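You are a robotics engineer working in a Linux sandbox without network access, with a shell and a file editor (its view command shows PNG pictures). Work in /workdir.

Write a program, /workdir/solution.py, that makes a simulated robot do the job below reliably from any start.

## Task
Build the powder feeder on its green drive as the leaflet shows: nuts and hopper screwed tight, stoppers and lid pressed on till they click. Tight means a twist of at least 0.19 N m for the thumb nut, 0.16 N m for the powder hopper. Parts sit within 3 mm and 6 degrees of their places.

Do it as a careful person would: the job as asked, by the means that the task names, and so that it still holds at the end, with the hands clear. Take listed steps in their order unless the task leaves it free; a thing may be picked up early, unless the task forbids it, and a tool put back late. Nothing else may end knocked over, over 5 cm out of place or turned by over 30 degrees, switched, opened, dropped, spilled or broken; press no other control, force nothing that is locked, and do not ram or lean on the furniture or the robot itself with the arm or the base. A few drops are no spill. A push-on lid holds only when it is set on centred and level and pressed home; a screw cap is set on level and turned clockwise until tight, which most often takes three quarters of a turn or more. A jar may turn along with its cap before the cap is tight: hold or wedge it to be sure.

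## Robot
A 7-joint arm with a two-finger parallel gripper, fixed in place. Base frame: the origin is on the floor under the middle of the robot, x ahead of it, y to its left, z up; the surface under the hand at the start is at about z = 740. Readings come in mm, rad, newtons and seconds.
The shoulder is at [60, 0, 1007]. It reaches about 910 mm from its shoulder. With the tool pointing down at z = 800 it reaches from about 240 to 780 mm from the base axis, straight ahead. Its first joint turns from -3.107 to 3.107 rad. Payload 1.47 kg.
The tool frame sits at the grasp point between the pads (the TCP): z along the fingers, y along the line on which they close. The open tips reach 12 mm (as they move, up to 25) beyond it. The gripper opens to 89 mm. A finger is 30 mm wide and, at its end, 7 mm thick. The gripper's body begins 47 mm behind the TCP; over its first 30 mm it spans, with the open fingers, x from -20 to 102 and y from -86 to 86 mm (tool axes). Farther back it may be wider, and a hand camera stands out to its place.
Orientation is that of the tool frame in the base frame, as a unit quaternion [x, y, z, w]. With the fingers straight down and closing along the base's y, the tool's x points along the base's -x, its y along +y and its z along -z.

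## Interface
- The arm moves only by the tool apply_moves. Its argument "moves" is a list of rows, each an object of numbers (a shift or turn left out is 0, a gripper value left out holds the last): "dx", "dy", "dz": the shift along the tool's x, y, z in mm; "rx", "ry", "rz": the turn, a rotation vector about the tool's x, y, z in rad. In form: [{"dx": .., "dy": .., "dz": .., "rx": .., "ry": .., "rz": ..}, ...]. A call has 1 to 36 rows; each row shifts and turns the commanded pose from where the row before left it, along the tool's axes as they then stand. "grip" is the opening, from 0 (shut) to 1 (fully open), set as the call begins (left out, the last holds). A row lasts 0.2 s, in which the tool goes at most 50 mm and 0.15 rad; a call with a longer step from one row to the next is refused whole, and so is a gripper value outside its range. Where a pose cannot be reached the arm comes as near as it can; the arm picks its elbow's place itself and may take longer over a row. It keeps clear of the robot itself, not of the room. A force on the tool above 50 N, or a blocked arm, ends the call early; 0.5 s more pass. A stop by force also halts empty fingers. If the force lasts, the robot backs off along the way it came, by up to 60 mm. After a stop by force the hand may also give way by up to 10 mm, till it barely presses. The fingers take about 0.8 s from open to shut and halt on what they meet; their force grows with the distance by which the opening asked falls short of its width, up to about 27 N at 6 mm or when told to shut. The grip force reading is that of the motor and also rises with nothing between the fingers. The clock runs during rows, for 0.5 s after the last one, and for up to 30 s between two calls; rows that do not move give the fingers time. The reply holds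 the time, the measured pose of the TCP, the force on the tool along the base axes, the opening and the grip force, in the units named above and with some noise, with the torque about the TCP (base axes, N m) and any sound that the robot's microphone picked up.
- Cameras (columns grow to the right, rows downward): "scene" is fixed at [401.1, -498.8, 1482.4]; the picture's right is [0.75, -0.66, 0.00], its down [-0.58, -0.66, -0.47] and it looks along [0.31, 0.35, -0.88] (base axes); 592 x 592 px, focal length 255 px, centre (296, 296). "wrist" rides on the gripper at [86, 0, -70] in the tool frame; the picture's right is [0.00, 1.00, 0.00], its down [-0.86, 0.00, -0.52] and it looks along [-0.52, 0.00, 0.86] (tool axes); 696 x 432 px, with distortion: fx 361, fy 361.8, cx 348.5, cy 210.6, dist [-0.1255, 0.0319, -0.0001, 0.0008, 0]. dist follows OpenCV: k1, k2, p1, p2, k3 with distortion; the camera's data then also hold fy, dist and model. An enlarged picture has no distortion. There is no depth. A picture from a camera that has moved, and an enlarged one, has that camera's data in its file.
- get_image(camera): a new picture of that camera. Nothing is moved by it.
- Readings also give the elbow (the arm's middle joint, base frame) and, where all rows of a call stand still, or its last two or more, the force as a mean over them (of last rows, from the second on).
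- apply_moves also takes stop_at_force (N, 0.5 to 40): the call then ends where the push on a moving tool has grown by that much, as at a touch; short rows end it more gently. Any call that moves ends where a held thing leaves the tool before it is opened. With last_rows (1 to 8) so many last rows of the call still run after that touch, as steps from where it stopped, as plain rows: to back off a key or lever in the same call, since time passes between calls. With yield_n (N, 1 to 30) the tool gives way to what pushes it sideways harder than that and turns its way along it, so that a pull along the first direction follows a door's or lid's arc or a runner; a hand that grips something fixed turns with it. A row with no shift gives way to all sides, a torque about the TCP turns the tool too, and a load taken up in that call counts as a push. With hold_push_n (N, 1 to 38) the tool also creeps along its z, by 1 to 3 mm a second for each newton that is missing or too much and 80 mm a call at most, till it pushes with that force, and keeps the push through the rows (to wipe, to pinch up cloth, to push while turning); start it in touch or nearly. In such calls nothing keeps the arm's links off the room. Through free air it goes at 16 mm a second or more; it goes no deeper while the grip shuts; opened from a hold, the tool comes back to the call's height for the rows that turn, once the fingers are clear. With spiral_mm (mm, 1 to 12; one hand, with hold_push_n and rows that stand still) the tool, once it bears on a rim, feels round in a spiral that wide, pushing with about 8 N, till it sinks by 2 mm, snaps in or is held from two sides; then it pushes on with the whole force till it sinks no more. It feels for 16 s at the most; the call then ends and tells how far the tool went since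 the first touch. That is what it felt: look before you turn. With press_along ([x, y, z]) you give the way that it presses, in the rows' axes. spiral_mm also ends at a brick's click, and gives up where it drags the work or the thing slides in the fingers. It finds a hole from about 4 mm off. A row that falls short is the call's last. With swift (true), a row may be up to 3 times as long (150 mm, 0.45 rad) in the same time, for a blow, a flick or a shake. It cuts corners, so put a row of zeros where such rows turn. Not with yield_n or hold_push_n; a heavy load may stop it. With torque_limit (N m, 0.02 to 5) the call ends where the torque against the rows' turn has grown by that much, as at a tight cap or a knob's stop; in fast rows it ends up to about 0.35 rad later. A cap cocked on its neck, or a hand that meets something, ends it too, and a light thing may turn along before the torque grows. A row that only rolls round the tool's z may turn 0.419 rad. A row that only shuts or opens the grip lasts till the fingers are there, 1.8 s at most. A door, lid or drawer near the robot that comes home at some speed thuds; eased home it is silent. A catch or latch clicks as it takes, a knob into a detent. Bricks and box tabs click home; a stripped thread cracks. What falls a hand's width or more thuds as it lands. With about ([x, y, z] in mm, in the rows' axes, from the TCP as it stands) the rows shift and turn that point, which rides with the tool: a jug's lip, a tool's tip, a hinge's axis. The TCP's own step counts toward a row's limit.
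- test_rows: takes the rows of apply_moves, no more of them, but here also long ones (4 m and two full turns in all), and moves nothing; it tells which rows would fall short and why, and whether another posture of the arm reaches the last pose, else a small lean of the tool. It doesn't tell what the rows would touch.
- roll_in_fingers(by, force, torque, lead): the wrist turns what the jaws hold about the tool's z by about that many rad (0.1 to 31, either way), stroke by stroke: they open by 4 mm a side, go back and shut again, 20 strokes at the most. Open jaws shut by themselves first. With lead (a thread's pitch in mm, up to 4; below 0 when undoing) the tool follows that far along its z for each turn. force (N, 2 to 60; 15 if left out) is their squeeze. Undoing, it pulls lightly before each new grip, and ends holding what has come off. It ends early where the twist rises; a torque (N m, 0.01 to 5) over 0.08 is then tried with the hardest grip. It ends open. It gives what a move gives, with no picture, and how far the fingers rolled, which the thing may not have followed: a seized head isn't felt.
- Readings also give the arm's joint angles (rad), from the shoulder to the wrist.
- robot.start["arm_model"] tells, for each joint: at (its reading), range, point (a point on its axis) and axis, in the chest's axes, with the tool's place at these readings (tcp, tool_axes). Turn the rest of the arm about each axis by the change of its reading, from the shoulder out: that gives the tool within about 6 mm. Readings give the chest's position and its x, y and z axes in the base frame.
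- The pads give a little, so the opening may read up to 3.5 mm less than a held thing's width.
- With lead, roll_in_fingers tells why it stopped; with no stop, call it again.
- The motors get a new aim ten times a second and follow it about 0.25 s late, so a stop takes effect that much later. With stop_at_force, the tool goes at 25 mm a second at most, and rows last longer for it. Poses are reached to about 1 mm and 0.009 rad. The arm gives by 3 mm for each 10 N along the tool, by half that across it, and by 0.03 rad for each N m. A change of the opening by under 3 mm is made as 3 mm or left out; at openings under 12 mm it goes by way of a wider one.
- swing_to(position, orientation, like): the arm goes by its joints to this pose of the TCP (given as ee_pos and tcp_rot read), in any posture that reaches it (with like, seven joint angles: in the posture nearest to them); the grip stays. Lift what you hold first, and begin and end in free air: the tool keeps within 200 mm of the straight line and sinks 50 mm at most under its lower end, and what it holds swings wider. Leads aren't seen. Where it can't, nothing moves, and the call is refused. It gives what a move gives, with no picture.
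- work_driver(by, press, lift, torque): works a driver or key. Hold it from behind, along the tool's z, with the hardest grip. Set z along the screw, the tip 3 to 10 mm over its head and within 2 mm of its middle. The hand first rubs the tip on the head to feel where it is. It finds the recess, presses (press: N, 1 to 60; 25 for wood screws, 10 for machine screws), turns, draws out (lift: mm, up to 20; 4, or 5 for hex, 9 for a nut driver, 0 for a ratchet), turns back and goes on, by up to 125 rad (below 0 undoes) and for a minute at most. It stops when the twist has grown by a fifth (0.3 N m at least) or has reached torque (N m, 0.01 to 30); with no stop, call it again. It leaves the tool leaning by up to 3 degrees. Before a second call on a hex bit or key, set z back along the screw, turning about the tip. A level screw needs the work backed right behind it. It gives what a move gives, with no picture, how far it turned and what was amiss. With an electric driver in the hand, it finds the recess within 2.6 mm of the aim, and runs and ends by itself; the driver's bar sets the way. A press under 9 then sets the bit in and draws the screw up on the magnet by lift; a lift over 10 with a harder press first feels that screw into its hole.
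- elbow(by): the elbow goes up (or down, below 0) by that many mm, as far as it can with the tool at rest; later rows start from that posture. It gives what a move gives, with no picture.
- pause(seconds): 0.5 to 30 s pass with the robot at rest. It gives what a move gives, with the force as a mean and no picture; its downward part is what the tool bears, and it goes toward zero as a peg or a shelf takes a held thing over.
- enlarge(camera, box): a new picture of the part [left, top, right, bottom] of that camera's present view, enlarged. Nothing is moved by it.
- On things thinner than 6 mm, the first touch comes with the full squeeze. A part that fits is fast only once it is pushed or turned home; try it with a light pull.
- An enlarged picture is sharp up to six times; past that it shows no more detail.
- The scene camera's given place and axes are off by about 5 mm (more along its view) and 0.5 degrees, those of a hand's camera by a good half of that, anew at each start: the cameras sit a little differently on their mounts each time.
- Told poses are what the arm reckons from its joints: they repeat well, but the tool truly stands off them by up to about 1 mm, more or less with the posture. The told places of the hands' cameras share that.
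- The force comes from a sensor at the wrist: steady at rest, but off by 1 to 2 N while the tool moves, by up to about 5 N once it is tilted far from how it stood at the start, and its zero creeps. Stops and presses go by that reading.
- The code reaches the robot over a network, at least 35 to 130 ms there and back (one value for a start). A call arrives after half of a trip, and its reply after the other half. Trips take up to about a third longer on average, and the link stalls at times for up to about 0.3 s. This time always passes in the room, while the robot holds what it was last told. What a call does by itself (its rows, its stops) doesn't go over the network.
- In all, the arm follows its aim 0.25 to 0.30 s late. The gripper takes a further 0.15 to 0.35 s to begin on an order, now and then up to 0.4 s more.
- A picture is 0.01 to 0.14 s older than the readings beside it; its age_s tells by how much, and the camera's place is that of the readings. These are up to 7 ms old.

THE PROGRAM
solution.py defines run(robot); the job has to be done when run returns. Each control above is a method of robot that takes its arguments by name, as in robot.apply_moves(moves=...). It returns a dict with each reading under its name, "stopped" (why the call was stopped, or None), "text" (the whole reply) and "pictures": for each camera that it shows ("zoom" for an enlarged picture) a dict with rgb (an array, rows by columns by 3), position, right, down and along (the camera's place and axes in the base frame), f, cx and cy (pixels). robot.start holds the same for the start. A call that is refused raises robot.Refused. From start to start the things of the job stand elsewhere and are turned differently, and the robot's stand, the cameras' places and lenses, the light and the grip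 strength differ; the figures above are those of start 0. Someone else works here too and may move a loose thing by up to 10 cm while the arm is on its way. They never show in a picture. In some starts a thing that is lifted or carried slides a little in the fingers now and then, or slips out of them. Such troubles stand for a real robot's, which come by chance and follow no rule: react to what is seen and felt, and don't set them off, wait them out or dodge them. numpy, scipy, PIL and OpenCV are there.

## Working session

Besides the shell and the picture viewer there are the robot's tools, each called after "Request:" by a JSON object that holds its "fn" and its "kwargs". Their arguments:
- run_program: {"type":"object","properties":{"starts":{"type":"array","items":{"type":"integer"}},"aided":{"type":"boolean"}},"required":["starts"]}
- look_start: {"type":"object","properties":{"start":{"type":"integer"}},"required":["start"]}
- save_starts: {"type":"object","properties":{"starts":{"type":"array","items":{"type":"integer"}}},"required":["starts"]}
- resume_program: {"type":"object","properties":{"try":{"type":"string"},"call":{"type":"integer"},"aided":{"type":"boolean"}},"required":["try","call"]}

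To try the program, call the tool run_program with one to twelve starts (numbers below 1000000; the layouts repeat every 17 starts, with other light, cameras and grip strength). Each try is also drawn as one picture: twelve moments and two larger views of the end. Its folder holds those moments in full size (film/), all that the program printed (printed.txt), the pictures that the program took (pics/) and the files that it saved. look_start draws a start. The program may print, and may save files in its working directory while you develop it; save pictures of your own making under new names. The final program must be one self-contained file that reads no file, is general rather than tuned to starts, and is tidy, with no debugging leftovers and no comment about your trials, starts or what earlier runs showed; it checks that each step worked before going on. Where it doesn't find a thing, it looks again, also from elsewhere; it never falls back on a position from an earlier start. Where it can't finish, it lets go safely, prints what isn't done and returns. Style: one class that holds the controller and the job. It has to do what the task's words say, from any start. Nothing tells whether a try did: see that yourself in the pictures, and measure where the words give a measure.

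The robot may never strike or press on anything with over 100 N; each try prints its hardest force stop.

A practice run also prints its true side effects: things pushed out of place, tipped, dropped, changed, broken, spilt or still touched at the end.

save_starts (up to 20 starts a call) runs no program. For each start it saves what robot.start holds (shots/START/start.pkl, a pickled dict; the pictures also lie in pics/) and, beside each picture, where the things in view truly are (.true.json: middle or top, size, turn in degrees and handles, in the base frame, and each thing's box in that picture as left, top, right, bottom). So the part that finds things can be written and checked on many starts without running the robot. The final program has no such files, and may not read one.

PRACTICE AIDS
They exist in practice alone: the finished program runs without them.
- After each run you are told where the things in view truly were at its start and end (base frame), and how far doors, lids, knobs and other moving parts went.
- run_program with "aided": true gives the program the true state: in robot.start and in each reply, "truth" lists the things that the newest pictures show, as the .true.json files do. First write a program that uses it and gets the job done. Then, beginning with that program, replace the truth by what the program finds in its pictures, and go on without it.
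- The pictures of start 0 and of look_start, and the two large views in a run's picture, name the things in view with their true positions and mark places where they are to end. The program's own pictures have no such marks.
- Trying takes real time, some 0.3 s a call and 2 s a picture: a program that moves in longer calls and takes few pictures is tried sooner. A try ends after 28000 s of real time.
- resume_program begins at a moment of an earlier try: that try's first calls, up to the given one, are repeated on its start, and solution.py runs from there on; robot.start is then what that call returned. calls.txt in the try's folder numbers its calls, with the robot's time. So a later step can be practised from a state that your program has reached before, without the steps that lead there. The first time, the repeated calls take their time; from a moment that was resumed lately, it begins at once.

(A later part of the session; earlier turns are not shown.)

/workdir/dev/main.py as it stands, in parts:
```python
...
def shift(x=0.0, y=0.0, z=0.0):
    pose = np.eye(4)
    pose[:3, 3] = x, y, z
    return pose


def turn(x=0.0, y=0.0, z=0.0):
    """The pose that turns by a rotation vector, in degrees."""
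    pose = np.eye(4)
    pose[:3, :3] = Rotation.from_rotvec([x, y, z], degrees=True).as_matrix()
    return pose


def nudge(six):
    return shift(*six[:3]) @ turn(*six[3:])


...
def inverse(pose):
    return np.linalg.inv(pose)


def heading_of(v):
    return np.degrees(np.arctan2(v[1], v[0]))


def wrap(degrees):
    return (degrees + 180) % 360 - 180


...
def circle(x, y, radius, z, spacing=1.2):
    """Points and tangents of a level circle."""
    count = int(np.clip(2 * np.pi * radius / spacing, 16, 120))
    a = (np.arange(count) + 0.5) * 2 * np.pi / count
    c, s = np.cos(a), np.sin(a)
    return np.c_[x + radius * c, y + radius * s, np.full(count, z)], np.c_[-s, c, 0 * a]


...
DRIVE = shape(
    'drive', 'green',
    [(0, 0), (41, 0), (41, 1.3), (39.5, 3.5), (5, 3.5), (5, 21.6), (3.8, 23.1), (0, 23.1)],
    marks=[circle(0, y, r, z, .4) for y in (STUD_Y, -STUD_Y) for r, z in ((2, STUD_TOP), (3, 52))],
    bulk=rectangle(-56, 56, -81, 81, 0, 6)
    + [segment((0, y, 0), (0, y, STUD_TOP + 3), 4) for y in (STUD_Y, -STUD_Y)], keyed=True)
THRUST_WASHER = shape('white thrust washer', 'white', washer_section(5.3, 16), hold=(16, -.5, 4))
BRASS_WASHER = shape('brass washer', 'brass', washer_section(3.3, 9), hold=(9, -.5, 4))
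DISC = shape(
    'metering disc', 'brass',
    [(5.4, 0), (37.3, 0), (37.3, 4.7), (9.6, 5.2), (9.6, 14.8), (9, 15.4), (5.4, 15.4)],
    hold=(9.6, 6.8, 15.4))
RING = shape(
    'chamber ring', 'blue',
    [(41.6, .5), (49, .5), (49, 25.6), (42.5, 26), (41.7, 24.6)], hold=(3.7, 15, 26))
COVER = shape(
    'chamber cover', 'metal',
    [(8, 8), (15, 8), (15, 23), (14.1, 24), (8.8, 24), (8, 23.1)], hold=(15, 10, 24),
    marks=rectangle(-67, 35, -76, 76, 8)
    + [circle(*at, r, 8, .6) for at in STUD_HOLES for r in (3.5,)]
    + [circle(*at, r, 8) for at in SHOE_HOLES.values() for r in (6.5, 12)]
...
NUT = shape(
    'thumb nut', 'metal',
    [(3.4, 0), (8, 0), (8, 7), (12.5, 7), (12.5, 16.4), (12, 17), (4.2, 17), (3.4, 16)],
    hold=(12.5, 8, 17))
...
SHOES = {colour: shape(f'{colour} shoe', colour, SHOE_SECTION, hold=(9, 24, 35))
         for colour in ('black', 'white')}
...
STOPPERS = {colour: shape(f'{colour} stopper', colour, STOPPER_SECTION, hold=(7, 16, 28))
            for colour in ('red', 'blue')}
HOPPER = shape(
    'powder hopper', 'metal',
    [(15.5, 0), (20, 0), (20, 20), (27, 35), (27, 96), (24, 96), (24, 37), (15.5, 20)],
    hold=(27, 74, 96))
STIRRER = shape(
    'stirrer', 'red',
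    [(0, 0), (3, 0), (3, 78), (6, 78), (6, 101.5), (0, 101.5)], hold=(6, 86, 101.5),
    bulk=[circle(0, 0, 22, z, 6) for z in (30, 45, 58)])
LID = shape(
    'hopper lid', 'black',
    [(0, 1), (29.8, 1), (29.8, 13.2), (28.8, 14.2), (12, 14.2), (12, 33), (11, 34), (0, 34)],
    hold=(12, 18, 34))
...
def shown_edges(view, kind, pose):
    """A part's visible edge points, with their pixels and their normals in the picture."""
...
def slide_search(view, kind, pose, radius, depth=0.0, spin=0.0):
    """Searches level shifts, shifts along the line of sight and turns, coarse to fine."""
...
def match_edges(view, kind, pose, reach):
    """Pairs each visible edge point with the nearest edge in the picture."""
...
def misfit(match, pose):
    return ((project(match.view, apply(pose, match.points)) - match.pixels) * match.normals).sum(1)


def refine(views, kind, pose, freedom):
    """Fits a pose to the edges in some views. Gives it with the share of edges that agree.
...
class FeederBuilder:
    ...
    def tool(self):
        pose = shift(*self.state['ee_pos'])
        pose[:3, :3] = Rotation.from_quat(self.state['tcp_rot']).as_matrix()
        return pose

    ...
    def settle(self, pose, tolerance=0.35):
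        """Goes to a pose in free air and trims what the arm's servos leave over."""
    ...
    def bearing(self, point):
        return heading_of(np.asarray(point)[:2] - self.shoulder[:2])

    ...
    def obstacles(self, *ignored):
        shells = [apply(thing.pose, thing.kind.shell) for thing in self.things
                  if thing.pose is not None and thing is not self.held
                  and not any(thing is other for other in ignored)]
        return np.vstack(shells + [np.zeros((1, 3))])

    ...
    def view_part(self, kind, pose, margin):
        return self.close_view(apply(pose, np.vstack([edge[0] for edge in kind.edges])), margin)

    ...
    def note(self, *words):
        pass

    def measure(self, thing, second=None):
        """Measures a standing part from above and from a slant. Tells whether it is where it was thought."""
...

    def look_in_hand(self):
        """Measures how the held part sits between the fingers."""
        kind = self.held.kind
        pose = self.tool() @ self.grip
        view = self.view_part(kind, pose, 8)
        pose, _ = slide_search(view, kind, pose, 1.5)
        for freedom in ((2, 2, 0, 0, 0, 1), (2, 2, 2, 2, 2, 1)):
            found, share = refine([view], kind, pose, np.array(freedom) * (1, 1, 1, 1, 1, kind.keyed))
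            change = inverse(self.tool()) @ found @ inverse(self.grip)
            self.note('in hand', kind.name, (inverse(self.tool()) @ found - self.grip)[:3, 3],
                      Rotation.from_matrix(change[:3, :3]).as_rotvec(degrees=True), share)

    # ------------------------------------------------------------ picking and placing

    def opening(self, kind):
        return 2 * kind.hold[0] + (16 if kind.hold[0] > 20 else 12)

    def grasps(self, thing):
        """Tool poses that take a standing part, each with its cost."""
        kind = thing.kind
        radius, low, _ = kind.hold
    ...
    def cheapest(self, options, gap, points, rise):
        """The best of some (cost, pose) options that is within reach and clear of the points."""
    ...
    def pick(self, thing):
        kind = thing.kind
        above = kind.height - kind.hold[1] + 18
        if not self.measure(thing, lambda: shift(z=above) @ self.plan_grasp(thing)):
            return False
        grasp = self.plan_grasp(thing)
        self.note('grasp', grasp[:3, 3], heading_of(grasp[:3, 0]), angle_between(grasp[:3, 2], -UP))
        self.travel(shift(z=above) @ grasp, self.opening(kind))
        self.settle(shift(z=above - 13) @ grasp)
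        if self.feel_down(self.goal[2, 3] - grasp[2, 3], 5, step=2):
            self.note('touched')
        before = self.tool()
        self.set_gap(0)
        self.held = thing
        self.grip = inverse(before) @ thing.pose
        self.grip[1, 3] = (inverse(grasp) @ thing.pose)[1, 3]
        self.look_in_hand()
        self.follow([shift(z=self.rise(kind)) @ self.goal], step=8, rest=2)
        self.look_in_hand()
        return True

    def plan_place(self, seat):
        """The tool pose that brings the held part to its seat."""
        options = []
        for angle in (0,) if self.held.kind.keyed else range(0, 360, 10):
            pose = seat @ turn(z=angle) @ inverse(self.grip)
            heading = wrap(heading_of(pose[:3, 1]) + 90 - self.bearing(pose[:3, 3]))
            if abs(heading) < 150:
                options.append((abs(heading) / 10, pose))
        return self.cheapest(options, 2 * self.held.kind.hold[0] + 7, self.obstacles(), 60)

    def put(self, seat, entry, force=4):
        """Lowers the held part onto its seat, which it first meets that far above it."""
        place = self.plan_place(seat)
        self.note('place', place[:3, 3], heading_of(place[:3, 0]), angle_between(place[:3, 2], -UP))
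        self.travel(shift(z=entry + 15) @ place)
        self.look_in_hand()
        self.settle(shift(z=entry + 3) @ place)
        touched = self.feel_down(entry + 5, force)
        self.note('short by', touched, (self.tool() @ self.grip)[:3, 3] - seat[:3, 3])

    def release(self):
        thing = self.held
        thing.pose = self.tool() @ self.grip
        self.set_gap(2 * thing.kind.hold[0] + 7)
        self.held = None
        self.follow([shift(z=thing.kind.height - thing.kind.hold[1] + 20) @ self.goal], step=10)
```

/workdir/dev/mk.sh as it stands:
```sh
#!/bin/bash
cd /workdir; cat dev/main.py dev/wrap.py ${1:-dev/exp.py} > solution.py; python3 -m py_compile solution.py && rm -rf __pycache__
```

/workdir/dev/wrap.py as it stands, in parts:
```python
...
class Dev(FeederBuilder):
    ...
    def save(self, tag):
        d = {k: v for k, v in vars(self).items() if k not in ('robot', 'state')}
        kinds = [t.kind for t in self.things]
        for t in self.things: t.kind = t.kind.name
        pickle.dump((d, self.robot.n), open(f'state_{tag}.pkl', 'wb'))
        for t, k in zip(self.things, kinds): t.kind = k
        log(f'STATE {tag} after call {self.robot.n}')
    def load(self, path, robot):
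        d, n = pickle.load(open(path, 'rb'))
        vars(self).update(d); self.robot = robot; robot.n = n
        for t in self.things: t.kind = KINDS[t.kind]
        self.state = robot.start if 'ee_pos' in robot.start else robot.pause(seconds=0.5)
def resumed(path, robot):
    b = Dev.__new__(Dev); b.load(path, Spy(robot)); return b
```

```bash
cd /workdir && cat dev/vis.py; cat dev/kin.py; ls runs; ls runs/010_start0 | head -50; nproc; free -g
```

```text
import numpy as np, cv2, pickle
from scipy.spatial.transform import Rotation as Rot
from scipy.optimize import least_squares
from scipy import ndimage as ndi

class View:
    def __init__(s, pic, cal=None):
        s.pic = pic
        s.rgb = np.asarray(pic['rgb'], np.uint8)
        s.R0 = np.array([pic['right'], pic['down'], pic['along']], float).T
        s.p0 = np.array(pic['position'], float)
        s.set(np.zeros(7) if cal is None else cal)
        s._g = {}
    def set(s, cal):
        s.R = s.R0 @ Rot.from_rotvec(cal[3:6]).as_matrix()
        s.p = s.p0 + s.R0 @ cal[:3]
        s.k = 1 + (cal[6] if len(cal) > 6 else 0)
        return s
    def project(s, P):
        c = (np.asarray(P, float) - s.p) @ s.R
        z = np.maximum(c[..., 2], 1)
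        x, y = c[..., 0] / z, c[..., 1] / z
        pic = s.pic
        if 'dist' in pic:
            k1, k2, p1, p2, _ = pic['dist']; r2 = x*x + y*y
            g = 1 + k1*r2 + k2*r2*r2
            x, y = x*g + 2*p1*x*y + p2*(r2 + 2*x*x), y*g + p1*(r2 + 2*y*y) + 2*p2*x*y
        return np.stack([pic['cx'] + s.k*pic['f']*x, pic['cy'] + s.k*pic.get('fy', pic['f'])*y], -1) - OFF
    def grad(s, sig):
        if sig not in s._g:
            im = np.sqrt(s.rgb.astype(np.float32) + 4) * 16 if 0 else s.rgb.astype(np.float32)
            s._g[sig] = (ndi.gaussian_filter(im, (sig, sig, 0), order=(0, 1, 0)), ndi.gaussian_filter(im, (sig, sig, 0), order=(1, 0, 0)))
        return s._g[sig]
    def sample(s, im, uv):
        sh = uv.shape[:-1]
        m = uv.reshape(-1, 2).astype(np.float32)
        n = len(m); pad = (-n) % 1024
        m = np.vstack([m, np.zeros((pad, 2), np.float32)]).reshape(-1, 1024, 2)
        o = cv2.remap(im, m, None, cv2.INTER_LINEAR, borderValue=0)
        return o.reshape((-1,) + im.shape[2:])[:n].reshape(sh + im.shape[2:])
    def edge(s, uv, n, sig=1.0):
        gx, gy = s.grad(sig)
        g = s.sample(gx, uv) * n[..., :1] + s.sample(gy, uv) * n[..., 1:]
        return np.sqrt((g*g).mean(-1))
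    def normals(s, X, T):
        uv = s.project(X); t = s.project(X + 0.1*T) - uv
        t /= np.linalg.norm(t, axis=-1, keepdims=True) + 1e-9
        return uv, np.stack([t[..., 1], -t[..., 0]], -1)
    def ortho(s, c, half, res):
        a = np.arange(-half, half + res/2, res)
        X = np.stack(np.broadcast_arrays(c[0] - a[:, None], c[1] - a[None, :], c[2]), -1)
        return s.sample(s.rgb, s.project(X))
OFF = 0.0
def circle(r, z, n=72):
    a = (np.arange(n) + .5) * 2*np.pi / n
    return np.c_[r*np.cos(a), r*np.sin(a), np.full(n, z)], np.c_[-np.sin(a), np.cos(a), np.zeros(n)]
def load(f, cal=None):
    d = pickle.load(open(f, 'rb')); v = View(d['pic'], cal); v.d = d
    return v
def match(v, X, T, rng, sig=1.0, strongest=False, thr=1.5):
    uv, n = v.normals(X, T)
    d = np.arange(-rng, rng + .01, 0.25)
    g = v.edge(uv[:, None] + d[None, :, None]*n[:, None], n[:, None], sig)
    pk = np.zeros(g.shape, bool); pk[:, 1:-1] = (g[:, 1:-1] >= g[:, :-2]) & (g[:, 1:-1] > g[:, 2:]) & (g[:, 1:-1] > thr)
    sc = np.where(pk, g if strongest else g/(1+(d/(rng/2))**2), -1)
    i = sc.argmax(1); ok = pk[np.arange(len(i)), i]
    h, w = v.rgb.shape[:2]
    ok &= (uv[:, 0] > rng+2) & (uv[:, 0] < w-rng-3) & (uv[:, 1] > rng+2) & (uv[:, 1] < h-rng-3)
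    return uv + d[i][:, None]*n, n, ok
def rzmap(V, c, rs, zs, sig=0.8):
    X0, T = circle(1, 0, 120)
    S = np.zeros((len(zs), len(rs)))
    for v in V:
        for i, z in enumerate(zs):
            X = X0[None] * rs[:, None, None] + [c[0], c[1], z]
            uv, n = v.normals(X, T[None]); e = v.edge(uv, n, sig)
            S[i] += (e / (e + 4)).mean(1)
    return S / len(V)
def peaks(S, rs, zs, k=12, size=5):
    m = (S == ndi.maximum_filter(S, size)); i, j = np.nonzero(m); o = np.argsort(-S[i, j])[:k]
    return [(round(float(rs[j[a]]), 2), round(float(zs[i[a]]), 2), round(float(S[i[a], j[a]]), 2)) for a in o]
def best_xy(V, c, circles, rng=4, step=0.2, sig=1.0):
    g = np.mgrid[-rng:rng+.01:step, -rng:rng+.01:step].reshape(2, -1).T + c[:2]
    C = np.c_[g, np.zeros(len(g))]; s = 0
    for r, z in circles:
        X, T = circle(r, z)
        for v in V:
            uv, n = v.normals(X[None] + C[:, None], T[None]); e = v.edge(uv, n, sig); s = s + (e/(e+4)).mean(1)
    return g[s.argmax()], s.max()/len(V)/len(circles)
import numpy as np, pickle
from scipy.spatial.transform import Rotation as Rot
class Kin:
    def __init__(s, start):
        m = start['arm_model']
        s.at = np.array(m['at']); s.lim = np.array(m['range'])
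        c = np.array(start['chest position'])
        s.pt = np.array(m['point']) + c
        s.ax = np.array(m['axis']); s.ax /= np.linalg.norm(s.ax, axis=1)[:, None]
        s.tcp = np.array(m['tcp']) + c
        s.R0 = np.array(m['tool_axes']).T
    def fk(s, q):
        R = np.eye(3); t = np.zeros(3); P = []; A = []
        for i in range(7):
            P.append(R @ s.pt[i] + t); A.append(R @ s.ax[i])
            Ri = Rot.from_rotvec(s.ax[i] * (q[i] - s.at[i])).as_matrix()
            t = t + R @ (s.pt[i] - Ri @ s.pt[i]); R = R @ Ri
        return R @ s.tcp + t, R @ s.R0, np.array(P), np.array(A)
    def ik(s, p, Rt, q0=None):
        az = np.arctan2(p[1], p[0]-60)
        q = np.array([az, 0.3, 0, 1.5, 0, 1.3, 0]) if q0 is None else np.array(q0, float)
        for it in range(100):
            x, R, P, A = s.fk(q)
            e = np.r_[(p - x)/300, Rot.from_matrix(Rt @ R.T).as_rotvec()]
            J = np.vstack([np.cross(A, x - P).T/300, A.T]); J[:, 2] = 0
            d = J.T @ np.linalg.solve(J @ J.T + 1e-3*np.eye(6), e)
            d *= min(1, 0.3/np.abs(d).max()) if np.abs(d).max()>0 else 1
            q = np.clip(q + d, s.lim[:, 0], s.lim[:, 1])
            if np.linalg.norm(e) < 1e-4: break
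        return q, np.linalg.norm(p - x), np.linalg.norm(e[3:])
002_start1
003_start0
004_start0
005_start0
006_start0
007_start0
008_start1
008_start11
008_start13
008_start14
008_start16
008_start2
008_start4
008_start7
009_start2
010_start0
calls.txt
film
film.png
log.txt
pics
printed.txt
solution.py
state_cal.pkl
v0003.pkl
v0005.pkl
v0007.pkl
v0009.pkl
v0011.pkl
v0013.pkl
v0015.pkl
v0017.pkl
v0019.pkl
v0021.pkl
v0023.pkl
v0031.pkl
v0033.pkl
2
               total        used        free      shared  buff/cache   available
Mem:               3           0           3           0           0           3
Swap:              0           0           0
```

View /workdir/start0/pics/000_scene.png

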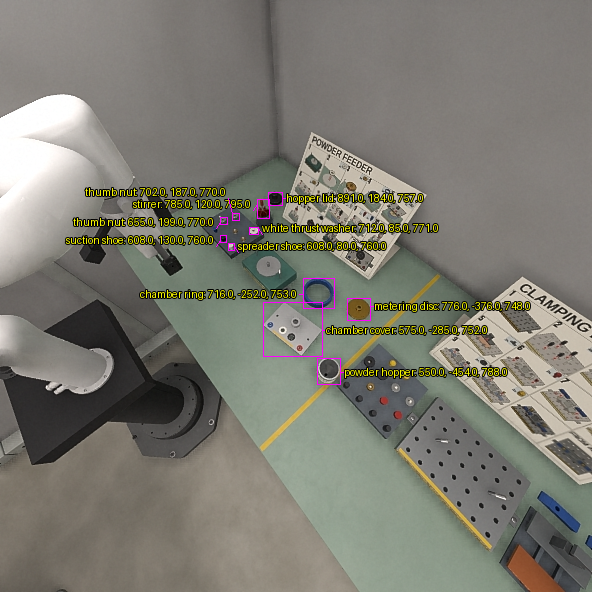

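```bash
cd /workdir && ls -la pics | head -80; ls shots/0 shots/0/pics; cat shots/0/pics/*scene*.true.json | head -c 3000
```

```text
total 5552
drwxr-xr-x 2 agent agent    4096 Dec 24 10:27 .
drwxr-xr-x 7 agent agent    4096 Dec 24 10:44 ..
-rw-r--r-- 1 agent agent 1155881 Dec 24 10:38 a.png
-rw-r--r-- 1 agent agent 1343740 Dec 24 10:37 b.png
-rw-r--r-- 1 agent agent 1052239 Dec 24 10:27 o785.png
-rw-r--r-- 1 agent agent 1052820 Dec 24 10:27 o790.png
-rw-r--r-- 1 agent agent 1059639 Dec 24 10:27 o795.png
shots/0:
pics
start.pkl

shots/0/pics:
000_scene.json
000_scene.png
000_scene.true.json
000_wrist.json
000_wrist.png
000_wrist.true.json
{"time_s": 0.0, "things": [{"name": "white thrust washer", "centre": [712.0, 85.0, 771.0], "size": [32.0, 30.0, 4.0], "yaw": 90.0, "tilt": 0, "foot_top_z": [769.0, 773.0], "box": [249, 227, 258, 234]}, {"name": "metering disc", "centre": [776.0, -376.0, 748.0], "size": [74.0, 74.0, 16.0], "yaw": 104.0, "tilt": 0, "foot_top_z": [740.0, 756.0], "box": [347, 298, 370, 320]}, {"name": "chamber ring", "centre": [716.0, -252.0, 753.0], "size": [98.0, 98.0, 26.0], "yaw": 110.0, "tilt": 0, "foot_top_z": [740.0, 766.0], "box": [303, 278, 334, 308]}, {"name": "chamber cover", "centre": [575.0, -285.0, 752.0], "size": [152.0, 102.0, 24.0], "yaw": -81.0, "tilt": 0, "foot_top_z": [740.0, 764.0], "box": [263, 302, 322, 356]}, {"name": "brass washer", "centre": [660.0, 80.0, 771.0], "size": [18.0, 17.0, 4.0], "yaw": 90.0, "tilt": 0, "foot_top_z": [769.0, 773.0]}, {"name": "spreader shoe", "centre": [608.0, 80.0, 760.0], "size": [18.0, 18.0, 35.0], "yaw": 90.0, "tilt": 0, "foot_top_z": [743.0, 778.0], "box": [228, 243, 234, 250]}, {"name": "suction shoe", "centre": [608.0, 130.0, 760.0], "size": [18.0, 18.0, 35.0], "yaw": 90.0, "tilt": 0, "foot_top_z":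 [743.0, 778.0], "box": [220, 235, 226, 242]}, {"name": "stirrer", "centre": [785.0, 120.0, 795.0], "size": [44.0, 40.0, 102.0], "yaw": 90.0, "tilt": 0, "foot_top_z": [744.0, 846.0], "box": [257, 199, 269, 218]}, {"name": "thumb nut", "centre": [702.0, 187.0, 770.0], "size": [25.0, 25.0, 17.0], "yaw": 90.0, "tilt": 0, "foot_top_z": [762.0, 779.0], "box": [232, 213, 239, 220]}, {"name": "thumb nut", "centre": [655.0, 199.0, 770.0], "size": [25.0, 25.0, 17.0], "yaw": 98.0, "tilt": 0, "foot_top_z": [762.0, 779.0], "box": [220, 217, 227, 224]}, {"name": "gas stopper", "centre": [608.0, 180.0, 768.0], "size": [14.0, 14.0, 28.0], "yaw": 90.0, "tilt": 0, "foot_top_z": [754.0, 782.0]}, {"name": "outlet stopper", "centre": [608.0, 230.0, 768.0], "size": [14.0, 14.0, 28.0], "yaw": 90.0, "tilt": 0, "foot_top_z": [754.0, 782.0]}, {"name": "powder hopper", "centre": [550.0, -454.0, 788.0], "size": [54.0, 54.0, 96.0], "yaw": -87.0, "tilt": 0, "foot_top_z": [740.0, 836.0], "box": [317, 358, 340, 384]}, {"name": "hopper lid", "centre": [891.0, 184.0, 757.0], "size": [60.0, 60.0, 34.0], "yaw": 69.0, "tilt": 0, "foot_top_z": [740.0, 774.0], "box": [268, 192, 282, 205]}]}
```

```bash
cd /workdir && ls runs/003_start0/pics runs/004_start0/pics runs/005_start0/pics | head -80; python3 -c "
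import pickle,cv2,numpy as np
ims=[]
for n in ('v0003','v0005','v0031','v0033'):
    d=pickle.load(open(f'runs/010_start0/{n}.pkl','rb')); ims.append(cv2.resize(d['rgb'],(696,432)))
cv2.imwrite('pics/a.png',np.vstack([np.hstack(ims[:2]),np.hstack(ims[2:])])[...,::-1])
"
```

```text
runs/003_start0/pics:
000_scene.json
000_scene.png
000_wrist.json
000_wrist.png
002_wrist.json
002_wrist.png
003_zoom.json
003_zoom.png
005_wrist.json
005_wrist.png
007_wrist.json
007_wrist.png
010_wrist.json
010_wrist.png
012_wrist.json
012_wrist.png
013_zoom.json
013_zoom.png

runs/004_start0/pics:
000_scene.json
000_scene.png
000_wrist.json
000_wrist.png
002_wrist.json
002_wrist.png
003_zoom.json
003_zoom.png
004_zoom.json
004_zoom.png
005_zoom.json
005_zoom.png
006_zoom.json
006_zoom.png
007_zoom.json
007_zoom.png
008_zoom.json
008_zoom.png
009_zoom.json
009_zoom.png
010_zoom.json
010_zoom.png
011_zoom.json
011_zoom.png
013_wrist.json
013_wrist.png
014_zoom.json
014_zoom.png
017_wrist.json
017_wrist.png
018_zoom.json
018_zoom.png
019_zoom.json
019_zoom.png
020_zoom.json
020_zoom.png
022_wrist.json
022_wrist.png
023_zoom.json
023_zoom.png
024_zoom.json
024_zoom.png
027_wrist.json
027_wrist.png
028_zoom.json
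028_zoom.png
030_wrist.json
030_wrist.png
031_zoom.json
031_zoom.png
032_zoom.json
032_zoom.png
034_wrist.json
034_wrist.png
035_zoom.json
035_zoom.png

runs/005_start0/pics:
000_scene.json
```

View /workdir/pics/a.png

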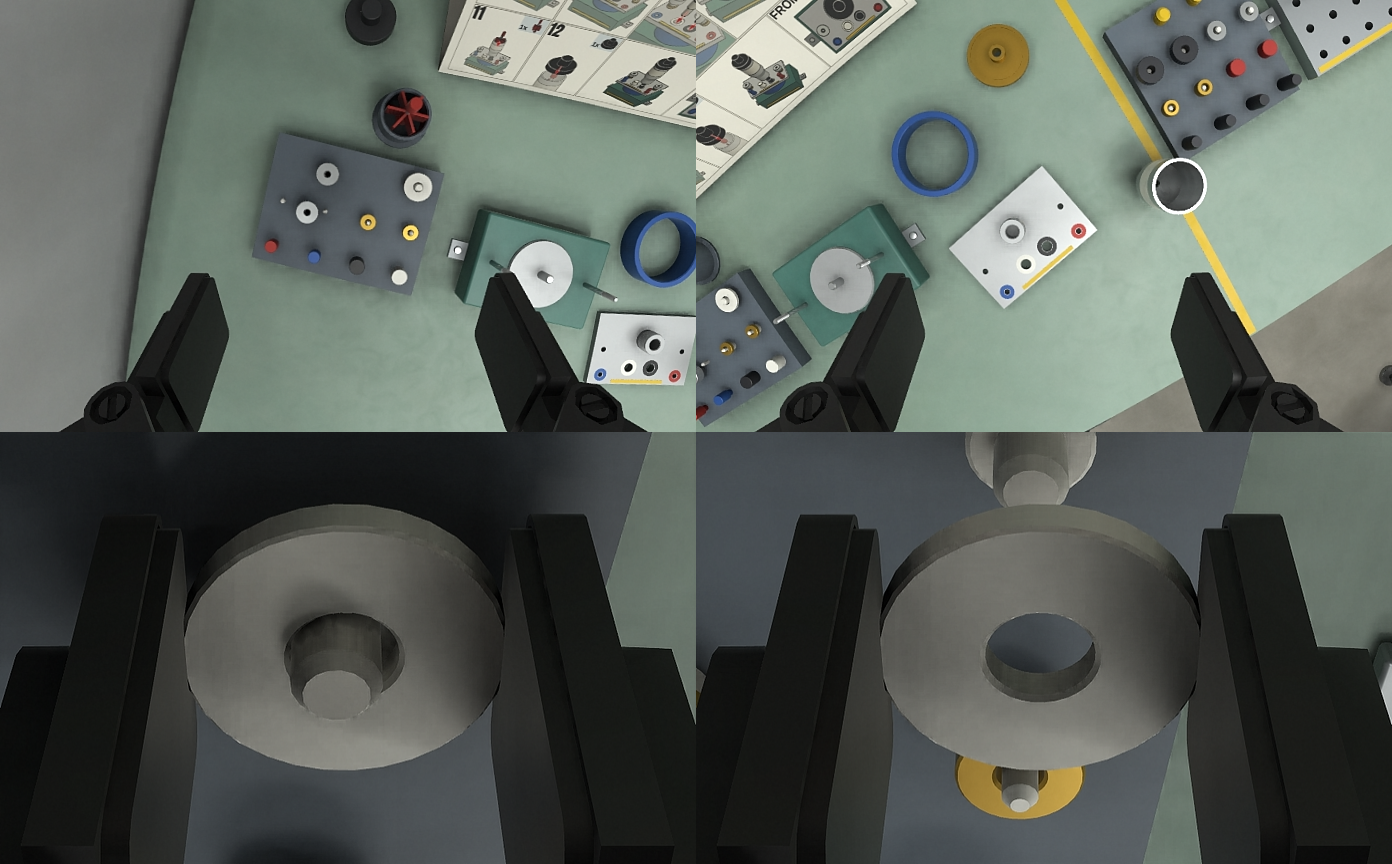

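```bash
cd /workdir && cat > dev/off.py <<'E'
"""offline helpers"""
import sys, pickle, glob
sys.path.insert(0,'/workdir/dev')
from main import *
import main
np.set_printoptions(precision=2, suppress=True, linewidth=200)
KINDS = {k.name: k for k in [DRIVE, THRUST_WASHER, BRASS_WASHER, DISC, RING, COVER, NUT, HOPPER, STIRRER, LID, *SHOES.values(), *STOPPERS.values()]}
def V(run, n, mount=None):
    f = n if isinstance(n, str) else glob.glob(f'/workdir/runs/{run:03d}_start*/v{n:04d}.pkl')[0] if isinstance(run,int) else f'/workdir/runs/{run}/v{n:04d}.pkl'
    v = Record(**pickle.load(open(f,'rb')))
    if mount is not None: v.pose = v.told @ nudge(mount)
    return v
def draw(v, items=(), gain=1.0, s=1):
    im = np.clip(v.rgb.astype(float)*gain,0,255).astype(np.uint8)
    if s != 1: im = cv2.resize(im, None, fx=s, fy=s, interpolation=cv2.INTER_CUBIC)
    for i,(k,p) in enumerate(items):
        _, px, _ = shown_edges(v,k,p)
        for u in px: cv2.circle(im, tuple(np.round(((u+.5)*s-.5)*16).astype(int)), 12, [(255,0,0),(0,255,0),(0,255,255)][i%3], -1, cv2.LINE_AA, 4)
    return im
def sheet(ims, cols=2, name='a', size=(696,434)):
    ims = [cv2.resize(i, size, interpolation=cv2.INTER_AREA) if size else i for i in ims]
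    while len(ims)%cols: ims.append(ims[0]*0)
    cv2.imwrite(f'/workdir/pics/{name}.png', np.vstack([np.hstack(ims[i:i+cols]) for i in range(0,len(ims),cols)])[...,::-1])
E
cat > /tmp/t.py <<'E'
from off import *
m=np.array([-0.12,-0.71,-6.82,-0.05,-0.3,0.19])
views=[V(10,n,m) for n in (7,9,11,13,15,17,19)]
D=shift(649.01,-81.39,779.96)@turn(z=-.2)
for sel in (range(7),(0,1,2,3,5),(0,2,3,4,5,6)):
  for it in range(2):
    ms=[match_edges(views[i],DRIVE,D,1.5) for i in sel]
    def err(x):
        for q in ms: q.view.pose=q.view.told@nudge(x[:6])
        p=D@shift(*x[6:9])@turn(z=x[9])
        return np.concatenate([misfit(q,p) for q in ms]+[x[:6]/(3,3,6,.4,.4,.4)])
    r=least_squares(err,np.r_[m,0,0,0,0],loss='soft_l1',f_scale=.5)
    x=r.x; err(x)
  print(x, [round(float(np.sqrt((misfit(q,D@shift(*x[6:9])@turn(z=x[9]))**2).mean())),2) for q in ms], np.sqrt(np.diag(np.linalg.inv(r.jac.T@r.jac))))
  v=V(10,33,x[:6]); k=THRUST_WASHER; p=v.tool@v.grip
  p,_=slide_search(v,k,p,1.5); p,s=refine([v],k,p,(2,2,2,2,2,0)); print((inverse(v.tool)@p)[:3,3], v.grip[:3,3], s)
sheet([draw(v,[(k,p)]),draw(views[1],[(DRIVE,D)]),draw(views[4],[(DRIVE,D)]),draw(views[0],[(DRIVE,D)])])
E
cd dev && python3 /tmp/t.py 2>&1 || PYTHONPATH=/workdir/dev python3 /tmp/t.py
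```

```text
Traceback (most recent call last):
  File "/tmp/t.py", line 1, in <module>
    from off import *
ModuleNotFoundError: No module named 'off'Traceback (most recent call last):
  File "/tmp/t.py", line 1, in <module>
    from off import *
  File "/workdir/dev/off.py", line 4, in <module>
    from main import *
  File "/workdir/dev/main.py", line 8, in <module>
    import cv2
ModuleNotFoundError: No module named 'cv2'
```

View /workdir/pics/a.png

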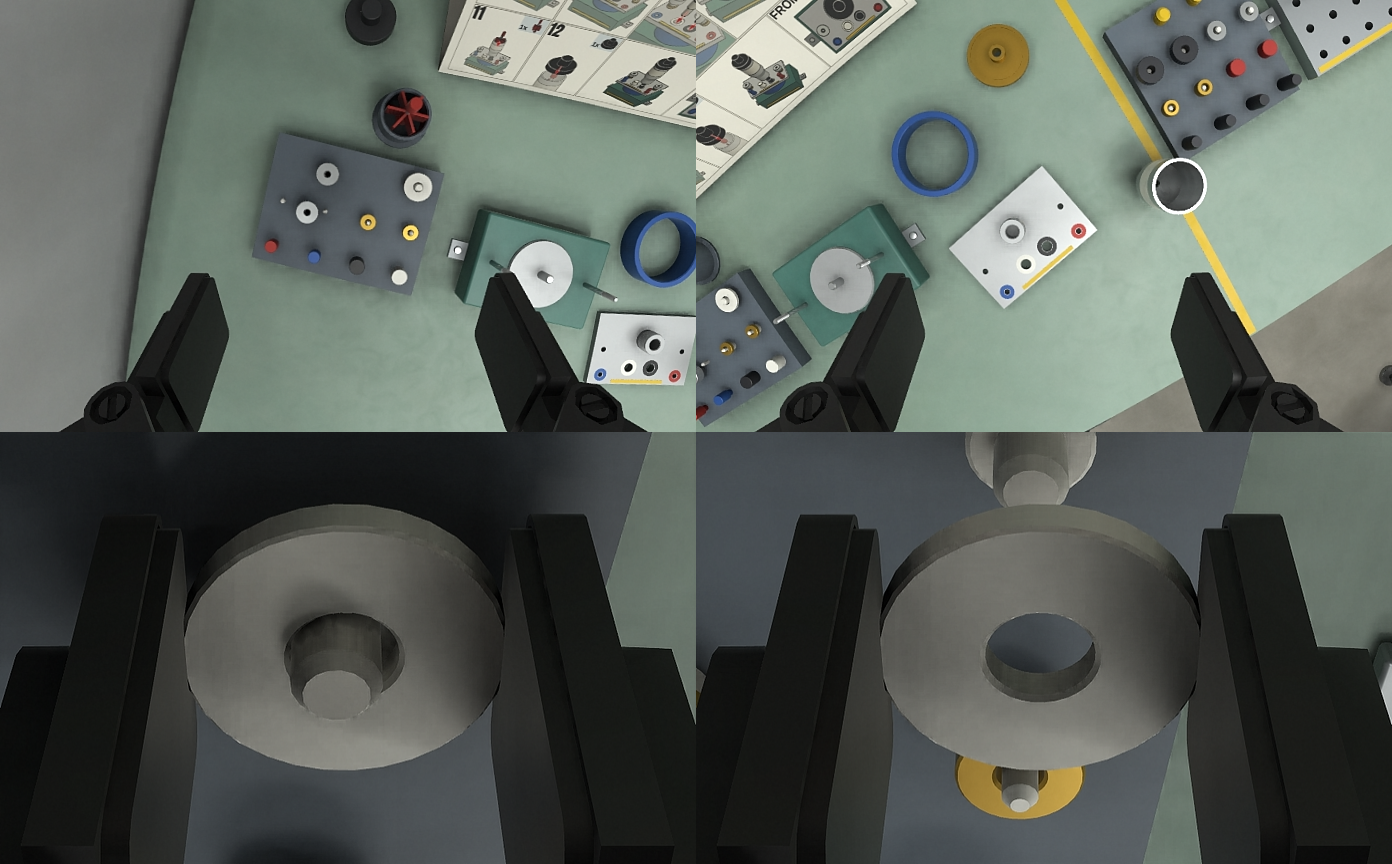

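```bash
cd /workdir && echo $PYTHONPATH; cat > dev/py <<'E'
#!/bin/bash
PYTHONDONTWRITEBYTECODE=1 PYTHONPATH=/workdir/dev:$PYTHONPATH exec python3 "$@"
E
chmod +x dev/py; dev/py /tmp/t.py
```

```text
[-0.1  -0.81 -6.91 -0.08 -0.31  0.18 -0.02 -0.    0.03  0.  ] [0.34, 0.48, 0.51, 0.52, 0.47, 0.55, 0.56] [0.09 0.06 0.07 0.01 0.03 0.03 0.01 0.02 0.07 0.04]
[ 0.26  1.07 22.81] [ 0.27 -0.   22.54] 0.7615384615384615
[-0.04 -0.95 -6.98 -0.13 -0.31  0.16 -0.04 -0.03  0.05  0.02] [0.38, 0.46, 0.55, 0.52, 0.51] [0.09 0.08 0.07 0.02 0.03 0.03 0.02 0.02 0.07 0.04]
[ 0.37  1.13 22.73] [ 0.27 -0.   22.54] 0.7722007722007722
[ 0.03 -0.82 -6.91 -0.09 -0.35  0.26 -0.01 -0.02  0.02 -0.07] [0.33, 0.51, 0.54, 0.48, 0.53, 0.54] [0.09 0.06 0.07 0.01 0.03 0.04 0.01 0.02 0.07 0.05]
[ 0.28  1.07 22.8 ] [ 0.27 -0.   22.54] 0.7730769230769231
```

View /workdir/pics/a.png

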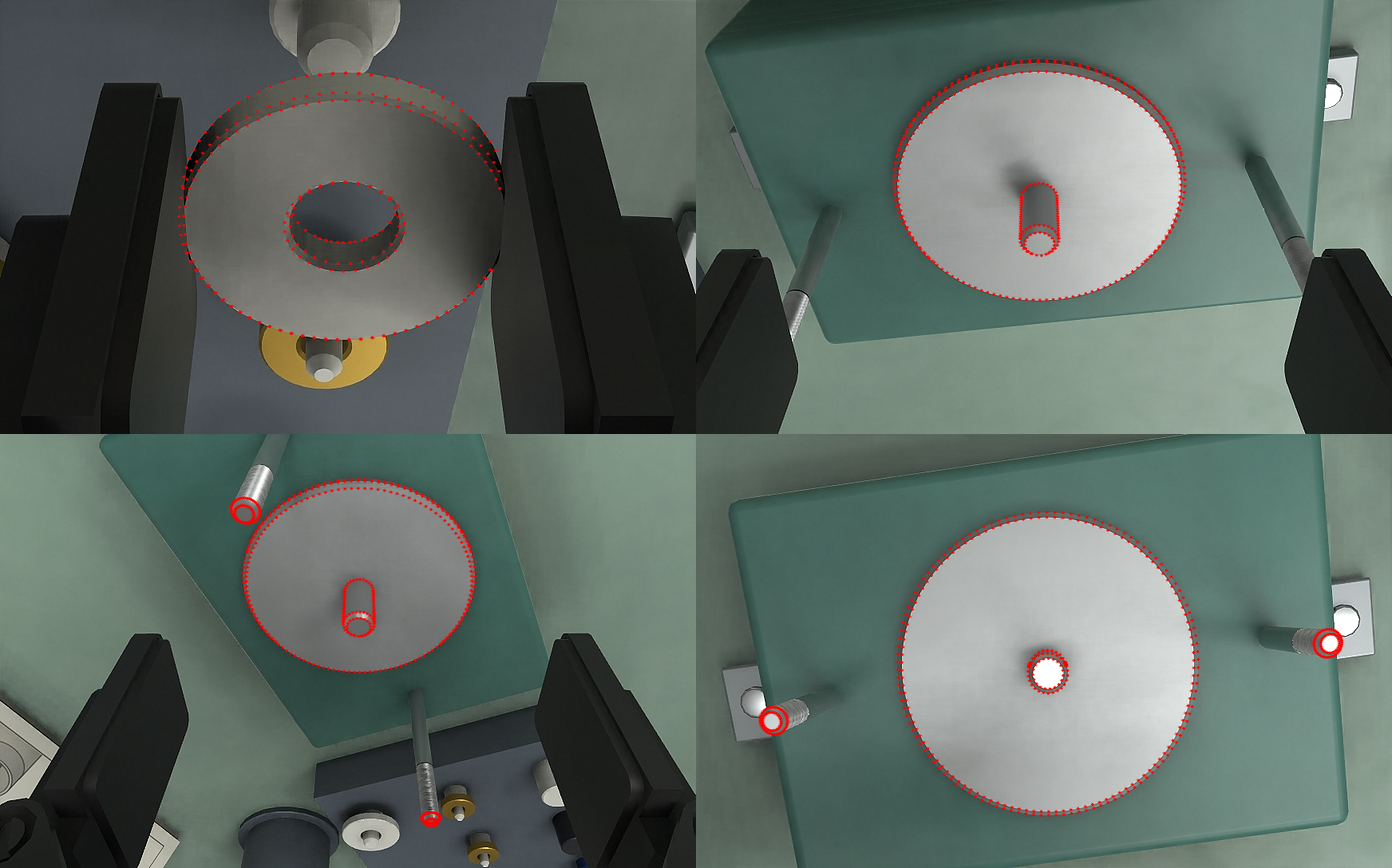

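```bash
cd /workdir && python3 - <<'E'
s=open('dev/main.py').read()
a=s.index("    def look_in_hand(self):"); b=s.index("    # ------------------------------------------------------------ picking and placing")
s=s[:a]+'''    def look_in_hand(self):
        """Measures how the held part sits between the fingers."""
        kind = self.held.kind
        pose = self.tool() @ self.grip
        view = self.view_part(kind, pose, 8)
        pose, _ = slide_search(view, kind, pose, 1.5)
        for freedom in ((2, 2, 2, 2, 2, 1), (2, 2, 0, 0, 0, 1)):
            found, share = refine([view], kind, pose, np.array(freedom) * (1, 1, 1, 1, 1, kind.keyed))
            change = inverse(self.tool()) @ found @ inverse(self.grip)
            self.note('in hand', kind.name, (inverse(self.tool()) @ found - self.grip)[:3, 3],
                      Rotation.from_matrix(change[:3, :3]).as_rotvec(degrees=True), share)
        if share > 0.35:
            self.grip[1, 3] = (inverse(self.tool()) @ found)[1, 3]
            if kind.keyed:
                self.grip = inverse(self.tool()) @ found

'''+s[b:]
a=s.index("    def plan_place(self, seat):"); b=s.index("    def put(self, seat")
s=s[:a]+'''    def plan_place(self, seat):
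        """The tool pose that brings the held part to its seat."""
        options = []
        for angle in (0,) if self.held.kind.keyed else range(0, 360, 10):
            pose = seat @ turn(z=angle) @ inverse(self.grip)
            heading = wrap(heading_of(pose[:3, 1]) + 90 - self.bearing(pose[:3, 3]))
            if abs(heading) < 150:
                options.append((abs(heading) / 10, pose))
        points = self.obstacles()
        points = points[points[:, 2] > seat[2, 3] + self.held.kind.hold[1] + 1]
        return self.cheapest(options, 2 * self.held.kind.hold[0] + 7, points, 60)

'''+s[b:]
s=s.replace("""        self.grip[1, 3] = (inverse(grasp) @ thing.pose)[1, 3]
""","""        self.grip[1, 3] = (inverse(grasp) @ thing.pose)[1, 3] + 0.8
""")
s=s.replace("""        self.look_in_hand()
        self.settle(shift(z=entry + 3) @ place)""","""        self.look_in_hand()
        place = self.plan_place(seat)
        self.settle(shift(z=entry + 3) @ place)""")
open('dev/main.py','w').write(s)
E
cat > dev/exp.py <<'E'
def get(b, k, i=0): return [t for t in b.things if t.kind is k][i]
def run(robot):
    b = resumed('/workdir/runs/010_start0/state_cal.pkl', robot)
    D = b.drive.pose
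    for k, i, seat, entry in [(THRUST_WASHER, 0, D @ shift(z=3.5), 20), (DISC, 0, D @ shift(z=7.5), 16), (RING, 0, D, 14), (COVER, 0, D @ shift(16, 0, 26), 28),
         (BRASS_WASHER, 0, D @ shift(0, 61, 34), 20), (BRASS_WASHER, 1, D @ shift(0, -61, 34), 20)]:
        t = get(b, k, i)
        if not b.pick(t): return
        b.put(seat, entry); b.release(); b.measure(t); b.save(k.name.split()[-1]+str(i))
E
dev/mk.sh; head -25 runs/010_start0/calls.txt | cut -c1-100
```

```text
1 3.7 s swing_to
2 5.3 s apply_moves
3 5.4 s get_image
4 8.2 s apply_moves
5 8.3 s get_image
6 11.1 s apply_moves
7 11.2 s enlarge
8 13.8 s apply_moves
9 13.9 s enlarge
10 16.4 s apply_moves
11 16.5 s enlarge
12 19.8 s apply_moves
13 19.8 s enlarge
14 23.2 s apply_moves
15 23.2 s enlarge
16 29.4 s apply_moves
17 29.5 s enlarge
18 32.9 s apply_moves
19 32.9 s enlarge
20 37.8 s apply_moves
21 37.9 s enlarge
22 39.7 s apply_moves
23 39.8 s enlarge
24 41.3 s apply_moves
25 42.3 s apply_moves
```

Request:
{"fn": "resume_program", "kwargs": {"try": "010_start0", "call": 19}}

```text
start 0: the program crashed; ended at 83 s after 38 calls; force stops 0; side effects: pf disc is still touched; picture: runs/011_start0/film.png
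truly, at the start (base frame, mm): white thrust washer middle [712.0, 85.0, 771.0], turned 90.0 degrees; metering disc middle [776.0, -376.0, 748.0], turned 104.0 degrees; chamber ring middle [716.0, -252.0, 753.0], turned 110.0 degrees; chamber cover middle [575.0, -285.0, 752.0], turned -81.0 degrees; brass washer middle [660.0, 80.0, 771.0], turned 90.0 degrees; spreader shoe middle [608.0, 80.0, 760.0], turned 90.0 degrees; suction shoe middle [608.0, 130.0, 760.0], turned 90.0 degrees; stirrer middle [785.0, 120.0, 795.0], turned 90.0 degrees; thumb nut middle [702.0, 187.0, 770.0], turned 90.0 degrees; thumb nut middle [655.0, 199.0, 770.0], turned 98.0 degrees; gas stopper middle [608.0, 180.0, 768.0], turned 90.0 degrees; outlet stopper middle [608.0, 230.0, 768.0], turned 90.0 degrees; powder hopper middle [550.0, -454.0, 788.0], turned -87.0 degrees; hopper lid middle [891.0, 184.0, 757.0], turned 69.0 degrees
truly, at the end (base frame, mm): white thrust washer middle [650.0, -80.0, 786.0], turned 67.0 degrees; metering disc middle [776.0, -378.0, 780.0], turned 104.0 degrees; chamber ring middle [716.0, -252.0, 753.0], turned 110.0 degrees; chamber cover middle [575.0, -285.0, 752.0], turned -81.0 degrees; suction shoe middle [608.0, 130.0, 760.0], turned 90.0 degrees; stirrer middle [785.0, 120.0, 795.0], turned 90.0 degrees; thumb nut middle [702.0, 187.0, 770.0], turned 90.0 degrees; thumb nut middle [655.0, 199.0, 770.0], turned 98.0 degrees; powder hopper middle [550.0, -454.0, 788.0], turned -87.0 degrees; hopper lid middle [891.0, 184.0, 757.0], turned 69.0 degrees; knurled nut middle [664.0, -511.0, 766.0], turned 90.0 degrees; spatter cap middle [710.0, -557.0, 766.0], turned 90.0 degrees; brass bush middle [616.0, -511.0, 764.0], turned 90.0 degrees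; knurled nut middle [664.0, -557.0, 766.0], turned 90.0 degrees; spatter cap middle [710.0, -603.0, 766.0], turned 90.0 degrees; brass bush middle [616.0, -557.0, 764.0], turned 90.0 degrees
Traceback (most recent call last):
  File "solution.py", line 812, in run
    b.put(seat, entry); b.release(); b.measure(t); b.save(k.name.split()[-1]+str(i))
    ~~~~~^^^^^^^^^^^^^
  File "solution.py", line 739, in put
    self.note('place', place[:3, 3], heading_of(place[:3, 0]), angle_between(place[:3, 2], -UP))
                       ~~~~~^^^^^^^
TypeError: 'NoneType' object is not subscriptable
```

```bash
cd /workdir && cut -c1-230 runs/011_start0/log.txt
```

```text
  #20  {'moves': 15, 'grip': 0.5} t 37.2 [650.4  75.9 858.7] F [ 0.1 -0.1  0.2] Mz 0.0 gap 44.0 q3/7 0.03 0.01 mean force: [0.14, -0.14, 0.14]
  pic v0021
first white thrust washer [710.99  82.97 768.84] 0.87
  #22  {'moves': 5} t 39.1 [710.8  82.8 813.7] F [-0.1 -0.2  0.3] Mz 0.0 gap 44.0 q3/7 0.03 0.01 mean force: [0.61, -0.21, 0.04]
  pic v0023
second white thrust washer [710.92  83.07 767.89] 0.0 0.37
grasp [710.92  83.07 791.47] 7.26 0.0
  #24  {'moves': 4, 'grip': 0.5} t 40.7 [711.8  82.9 812.9] F [ 0.1 -0.2  0.3] Mz 0.0 gap 44.0 q3/7 0.03 0.01 mean force: [0.14, -0.15, 0.28]
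  #25  {'moves': 2} t 41.7 [711.2  82.7 799.7] F [ 0.1 -0.3  0.3] Mz 0.01 gap 44.0 q3/7 0.03 0.01 
  #26  {'moves': 2} t 42.7 [711.1  82.7 799.7] F [ 0.1 -0.2  0.2] Mz 0.0 gap 44.0 q3/7 0.03 0.01 
  #27  {'moves': 2} t 43.7 [711.1  82.7 799.7] F [ 0.1 -0.2  0.4] Mz 0.0 gap 44.0 q3/7 0.03 0.01 
  #28  {'moves': 2} t 44.7 [710.2  83.6 799.6] F [0.1 0.  0.2] Mz 0.0 gap 44.0 q3/7 0.03 0.01 
  #29  {'moves': 5, 'stop_at_force': 5} t 46.4 [710.5  83.3 790.6] F [0.1 0.  0.4] Mz 0.0 gap 44.0 q3/7 0.03 0.01 
  #30  {'moves': 4, 'grip': 0.0} t 48.4 [710.6  83.4 790.6] F [ 0.2 -0.2  0.2] Mz 0.0 gap 31.6 q3/7 0.03 0.01 mean force: [0.12, -0.09, 0.33]
  pic v0031
in hand white thrust washer [ 0.12  0.03 -0.9 ] [-0.41 -0.26  0.  ] 0.68
in hand white thrust washer [-0.52 -0.05  0.  ] [-0. -0. -0.] 0.4
  #32  {'moves': 7} t 50.6 [710.9  83.6 822.4] F [ 0.1 -0.2 -0.3] Mz 0.0 gap 31.6 q3/7 0.03 0.01 mean force: [0.09, -0.17, -0.13]
  pic v0033
in hand white thrust washer [ 0.16  0.09 -0.79] [-0.4  -0.19  0.  ] 0.76
in hand white thrust washer [-0.48 -0.02  0.  ] [-0. -0. -0.] 0.49
place [648.95 -80.53 806.17] -22.86 0.26
  #34  {'moves': 16} t 54.6 [648.9 -80.9 840.6] F [ 0.2 -0.2 -0.1] Mz 0.0 gap 31.6 q3/7 -0.11 0.22 
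  pic v0035
in hand white thrust washer [ 0.6   0.61 -0.84] [-0.36 -0.21  0.  ] 0.72
in hand white thrust washer [-0.08  0.54  0.  ] [-0.  0.  0.] 0.43
  #36  {'moves': 2} t 55.8 [649.1 -80.1 828.2] F [ 0.3 -0.1  0.1] Mz 0.0 gap 31.6 q3/7 -0.1 0.22 
  #37  {'moves': 26, 'stop_at_force': 4} t 58.0 [649.3 -80.1 823.4] F [-0.2  0.   0.4] Mz 0.0 gap 31.6 q3/7 -0.1 0.22 stopped in row 8: TOUCH
short by True [ 0.09 -0.09 17.24]
  #38  {'moves': 4, 'grip': 0.44} t 59.8 [649.3 -80.1 823.4] F [ 0.2 -0.1  0.4] Mz 0.01 gap 38.3 q3/7 -0.1 0.22 mean force: [0.14, -0.01, 0.29]
  #39  {'moves': 3} t 61.0 [649.3 -80.2 848.7] F [ 0.4 -0.1  0.1] Mz -0.01 gap 38.3 q3/7 -0.11 0.23 
  #40  {'moves': 5, 'grip': 0.5} t 63.0 [586.8 -73.6 891.6] F [ 0.1 -0.2  0.1] Mz 0.0 gap 43.5 q3/7 -0.08 -0.02 mean force: [-0.33, 0.03, 0.35]
  pic v0041
first white thrust washer [649.87 -82.13 796.79] 0.38
  #42  {'moves': 5} t 64.9 [660.5 -84.2 864.4] F [ 0.2 -0.2  0.1] Mz -0.01 gap 43.5 q3/7 -0.07 -0.03 mean force: [0.7, -0.09, -0.05]
  pic v0043
second white thrust washer [649.3  -81.83 790.51] -30.3 0.05
STATE washer0 after call 43
  #44  {'moves': 10, 'grip': 1.0} t 68.5 [ 728.4 -352.1  848. ] F [ 0.   0.4 -0.2] Mz -0.01 gap 88.3 q3/7 -0.15 -0.09 mean force: [0.38, -0.13, 0.02]
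  pic v0045
first metering disc [ 774.21 -378.03  738.09] 0.95
  #46  {'moves': 5} t 70.3 [ 771.4 -376.1  800.8] F [ 0.   0.4 -0.2] Mz -0.02 gap 88.3 q3/7 -0.14 -0.07 mean force: [0.47, 0.1, -0.42]
  pic v0047
second metering disc [ 774.06 -377.98  739.07] 0.0 0.6
grasp [ 770.9  -376.31  774.52] -27.9 24.0
  #48  {'moves': 4, 'grip': 0.35} t 72.9 [ 771.3 -376.1  802. ] F [ 0.   0.1 -0.3] Mz -0.01 gap 30.8 q3/7 -0.14 -0.07 mean force: [-0.03, 0.15, -0.27]
  #49  {'moves': 2} t 73.9 [ 771.6 -376.5  789.3] F [ 0.   0.1 -0.4] Mz -0.01 gap 30.8 q3/7 -0.13 -0.07 
  #50  {'moves': 2} t 74.9 [ 771.1 -375.4  789. ] F [ 0.1  0.3 -0.1] Mz -0.02 gap 30.8 q3/7 -0.13 -0.07 
  #51  {'moves': 2} t 75.9 [ 771.2 -377.1  789. ] F [-0.1  0.1 -0.2] Mz -0.01 gap 30.8 q3/7 -0.13 -0.07 
  #52  {'moves': 2} t 76.9 [ 770.3 -376.4  789.2] F [0.2 0.3 0. ] Mz -0.03 gap 30.8 q3/7 -0.13 -0.07 
  #53  {'moves': 7, 'stop_at_force': 5} t 78.9 [ 770.1 -376.2  775. ] F [-0.1  0.5 -0.3] Mz -0.02 gap 30.8 q3/7 -0.13 -0.07 
  #54  {'moves': 4, 'grip': 0.0} t 80.9 [ 770.3 -376.1  775.2] F [0.4 0.4 0. ] Mz -0.05 gap 18.9 q3/7 -0.13 -0.07 mean force: [0.16, 0.53, -0.18]
  pic v0055
in hand metering disc [-0.65  0.25  0.35] [ 0.02 -0.37  0.01] 0.83
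in hand metering disc [-0.2   0.25 -0.09] [0. 0. 0.] 0.77
  #56  {'moves': 7} t 83.1 [ 770.3 -376.6  806.9] F [ 0.   0.3 -2.7] Mz -0.02 gap 18.9 q3/7 -0.14 -0.07 mean force: [-0.11, 0.31, -2.62]
  pic v0057
in hand metering disc [-0.58 -0.11  0.46] [-0.01 -0.1  -0.01] 0.85
in hand metering disc [-0.12 -0.12 -0.05] [-0.  0. -0.] 0.73
```

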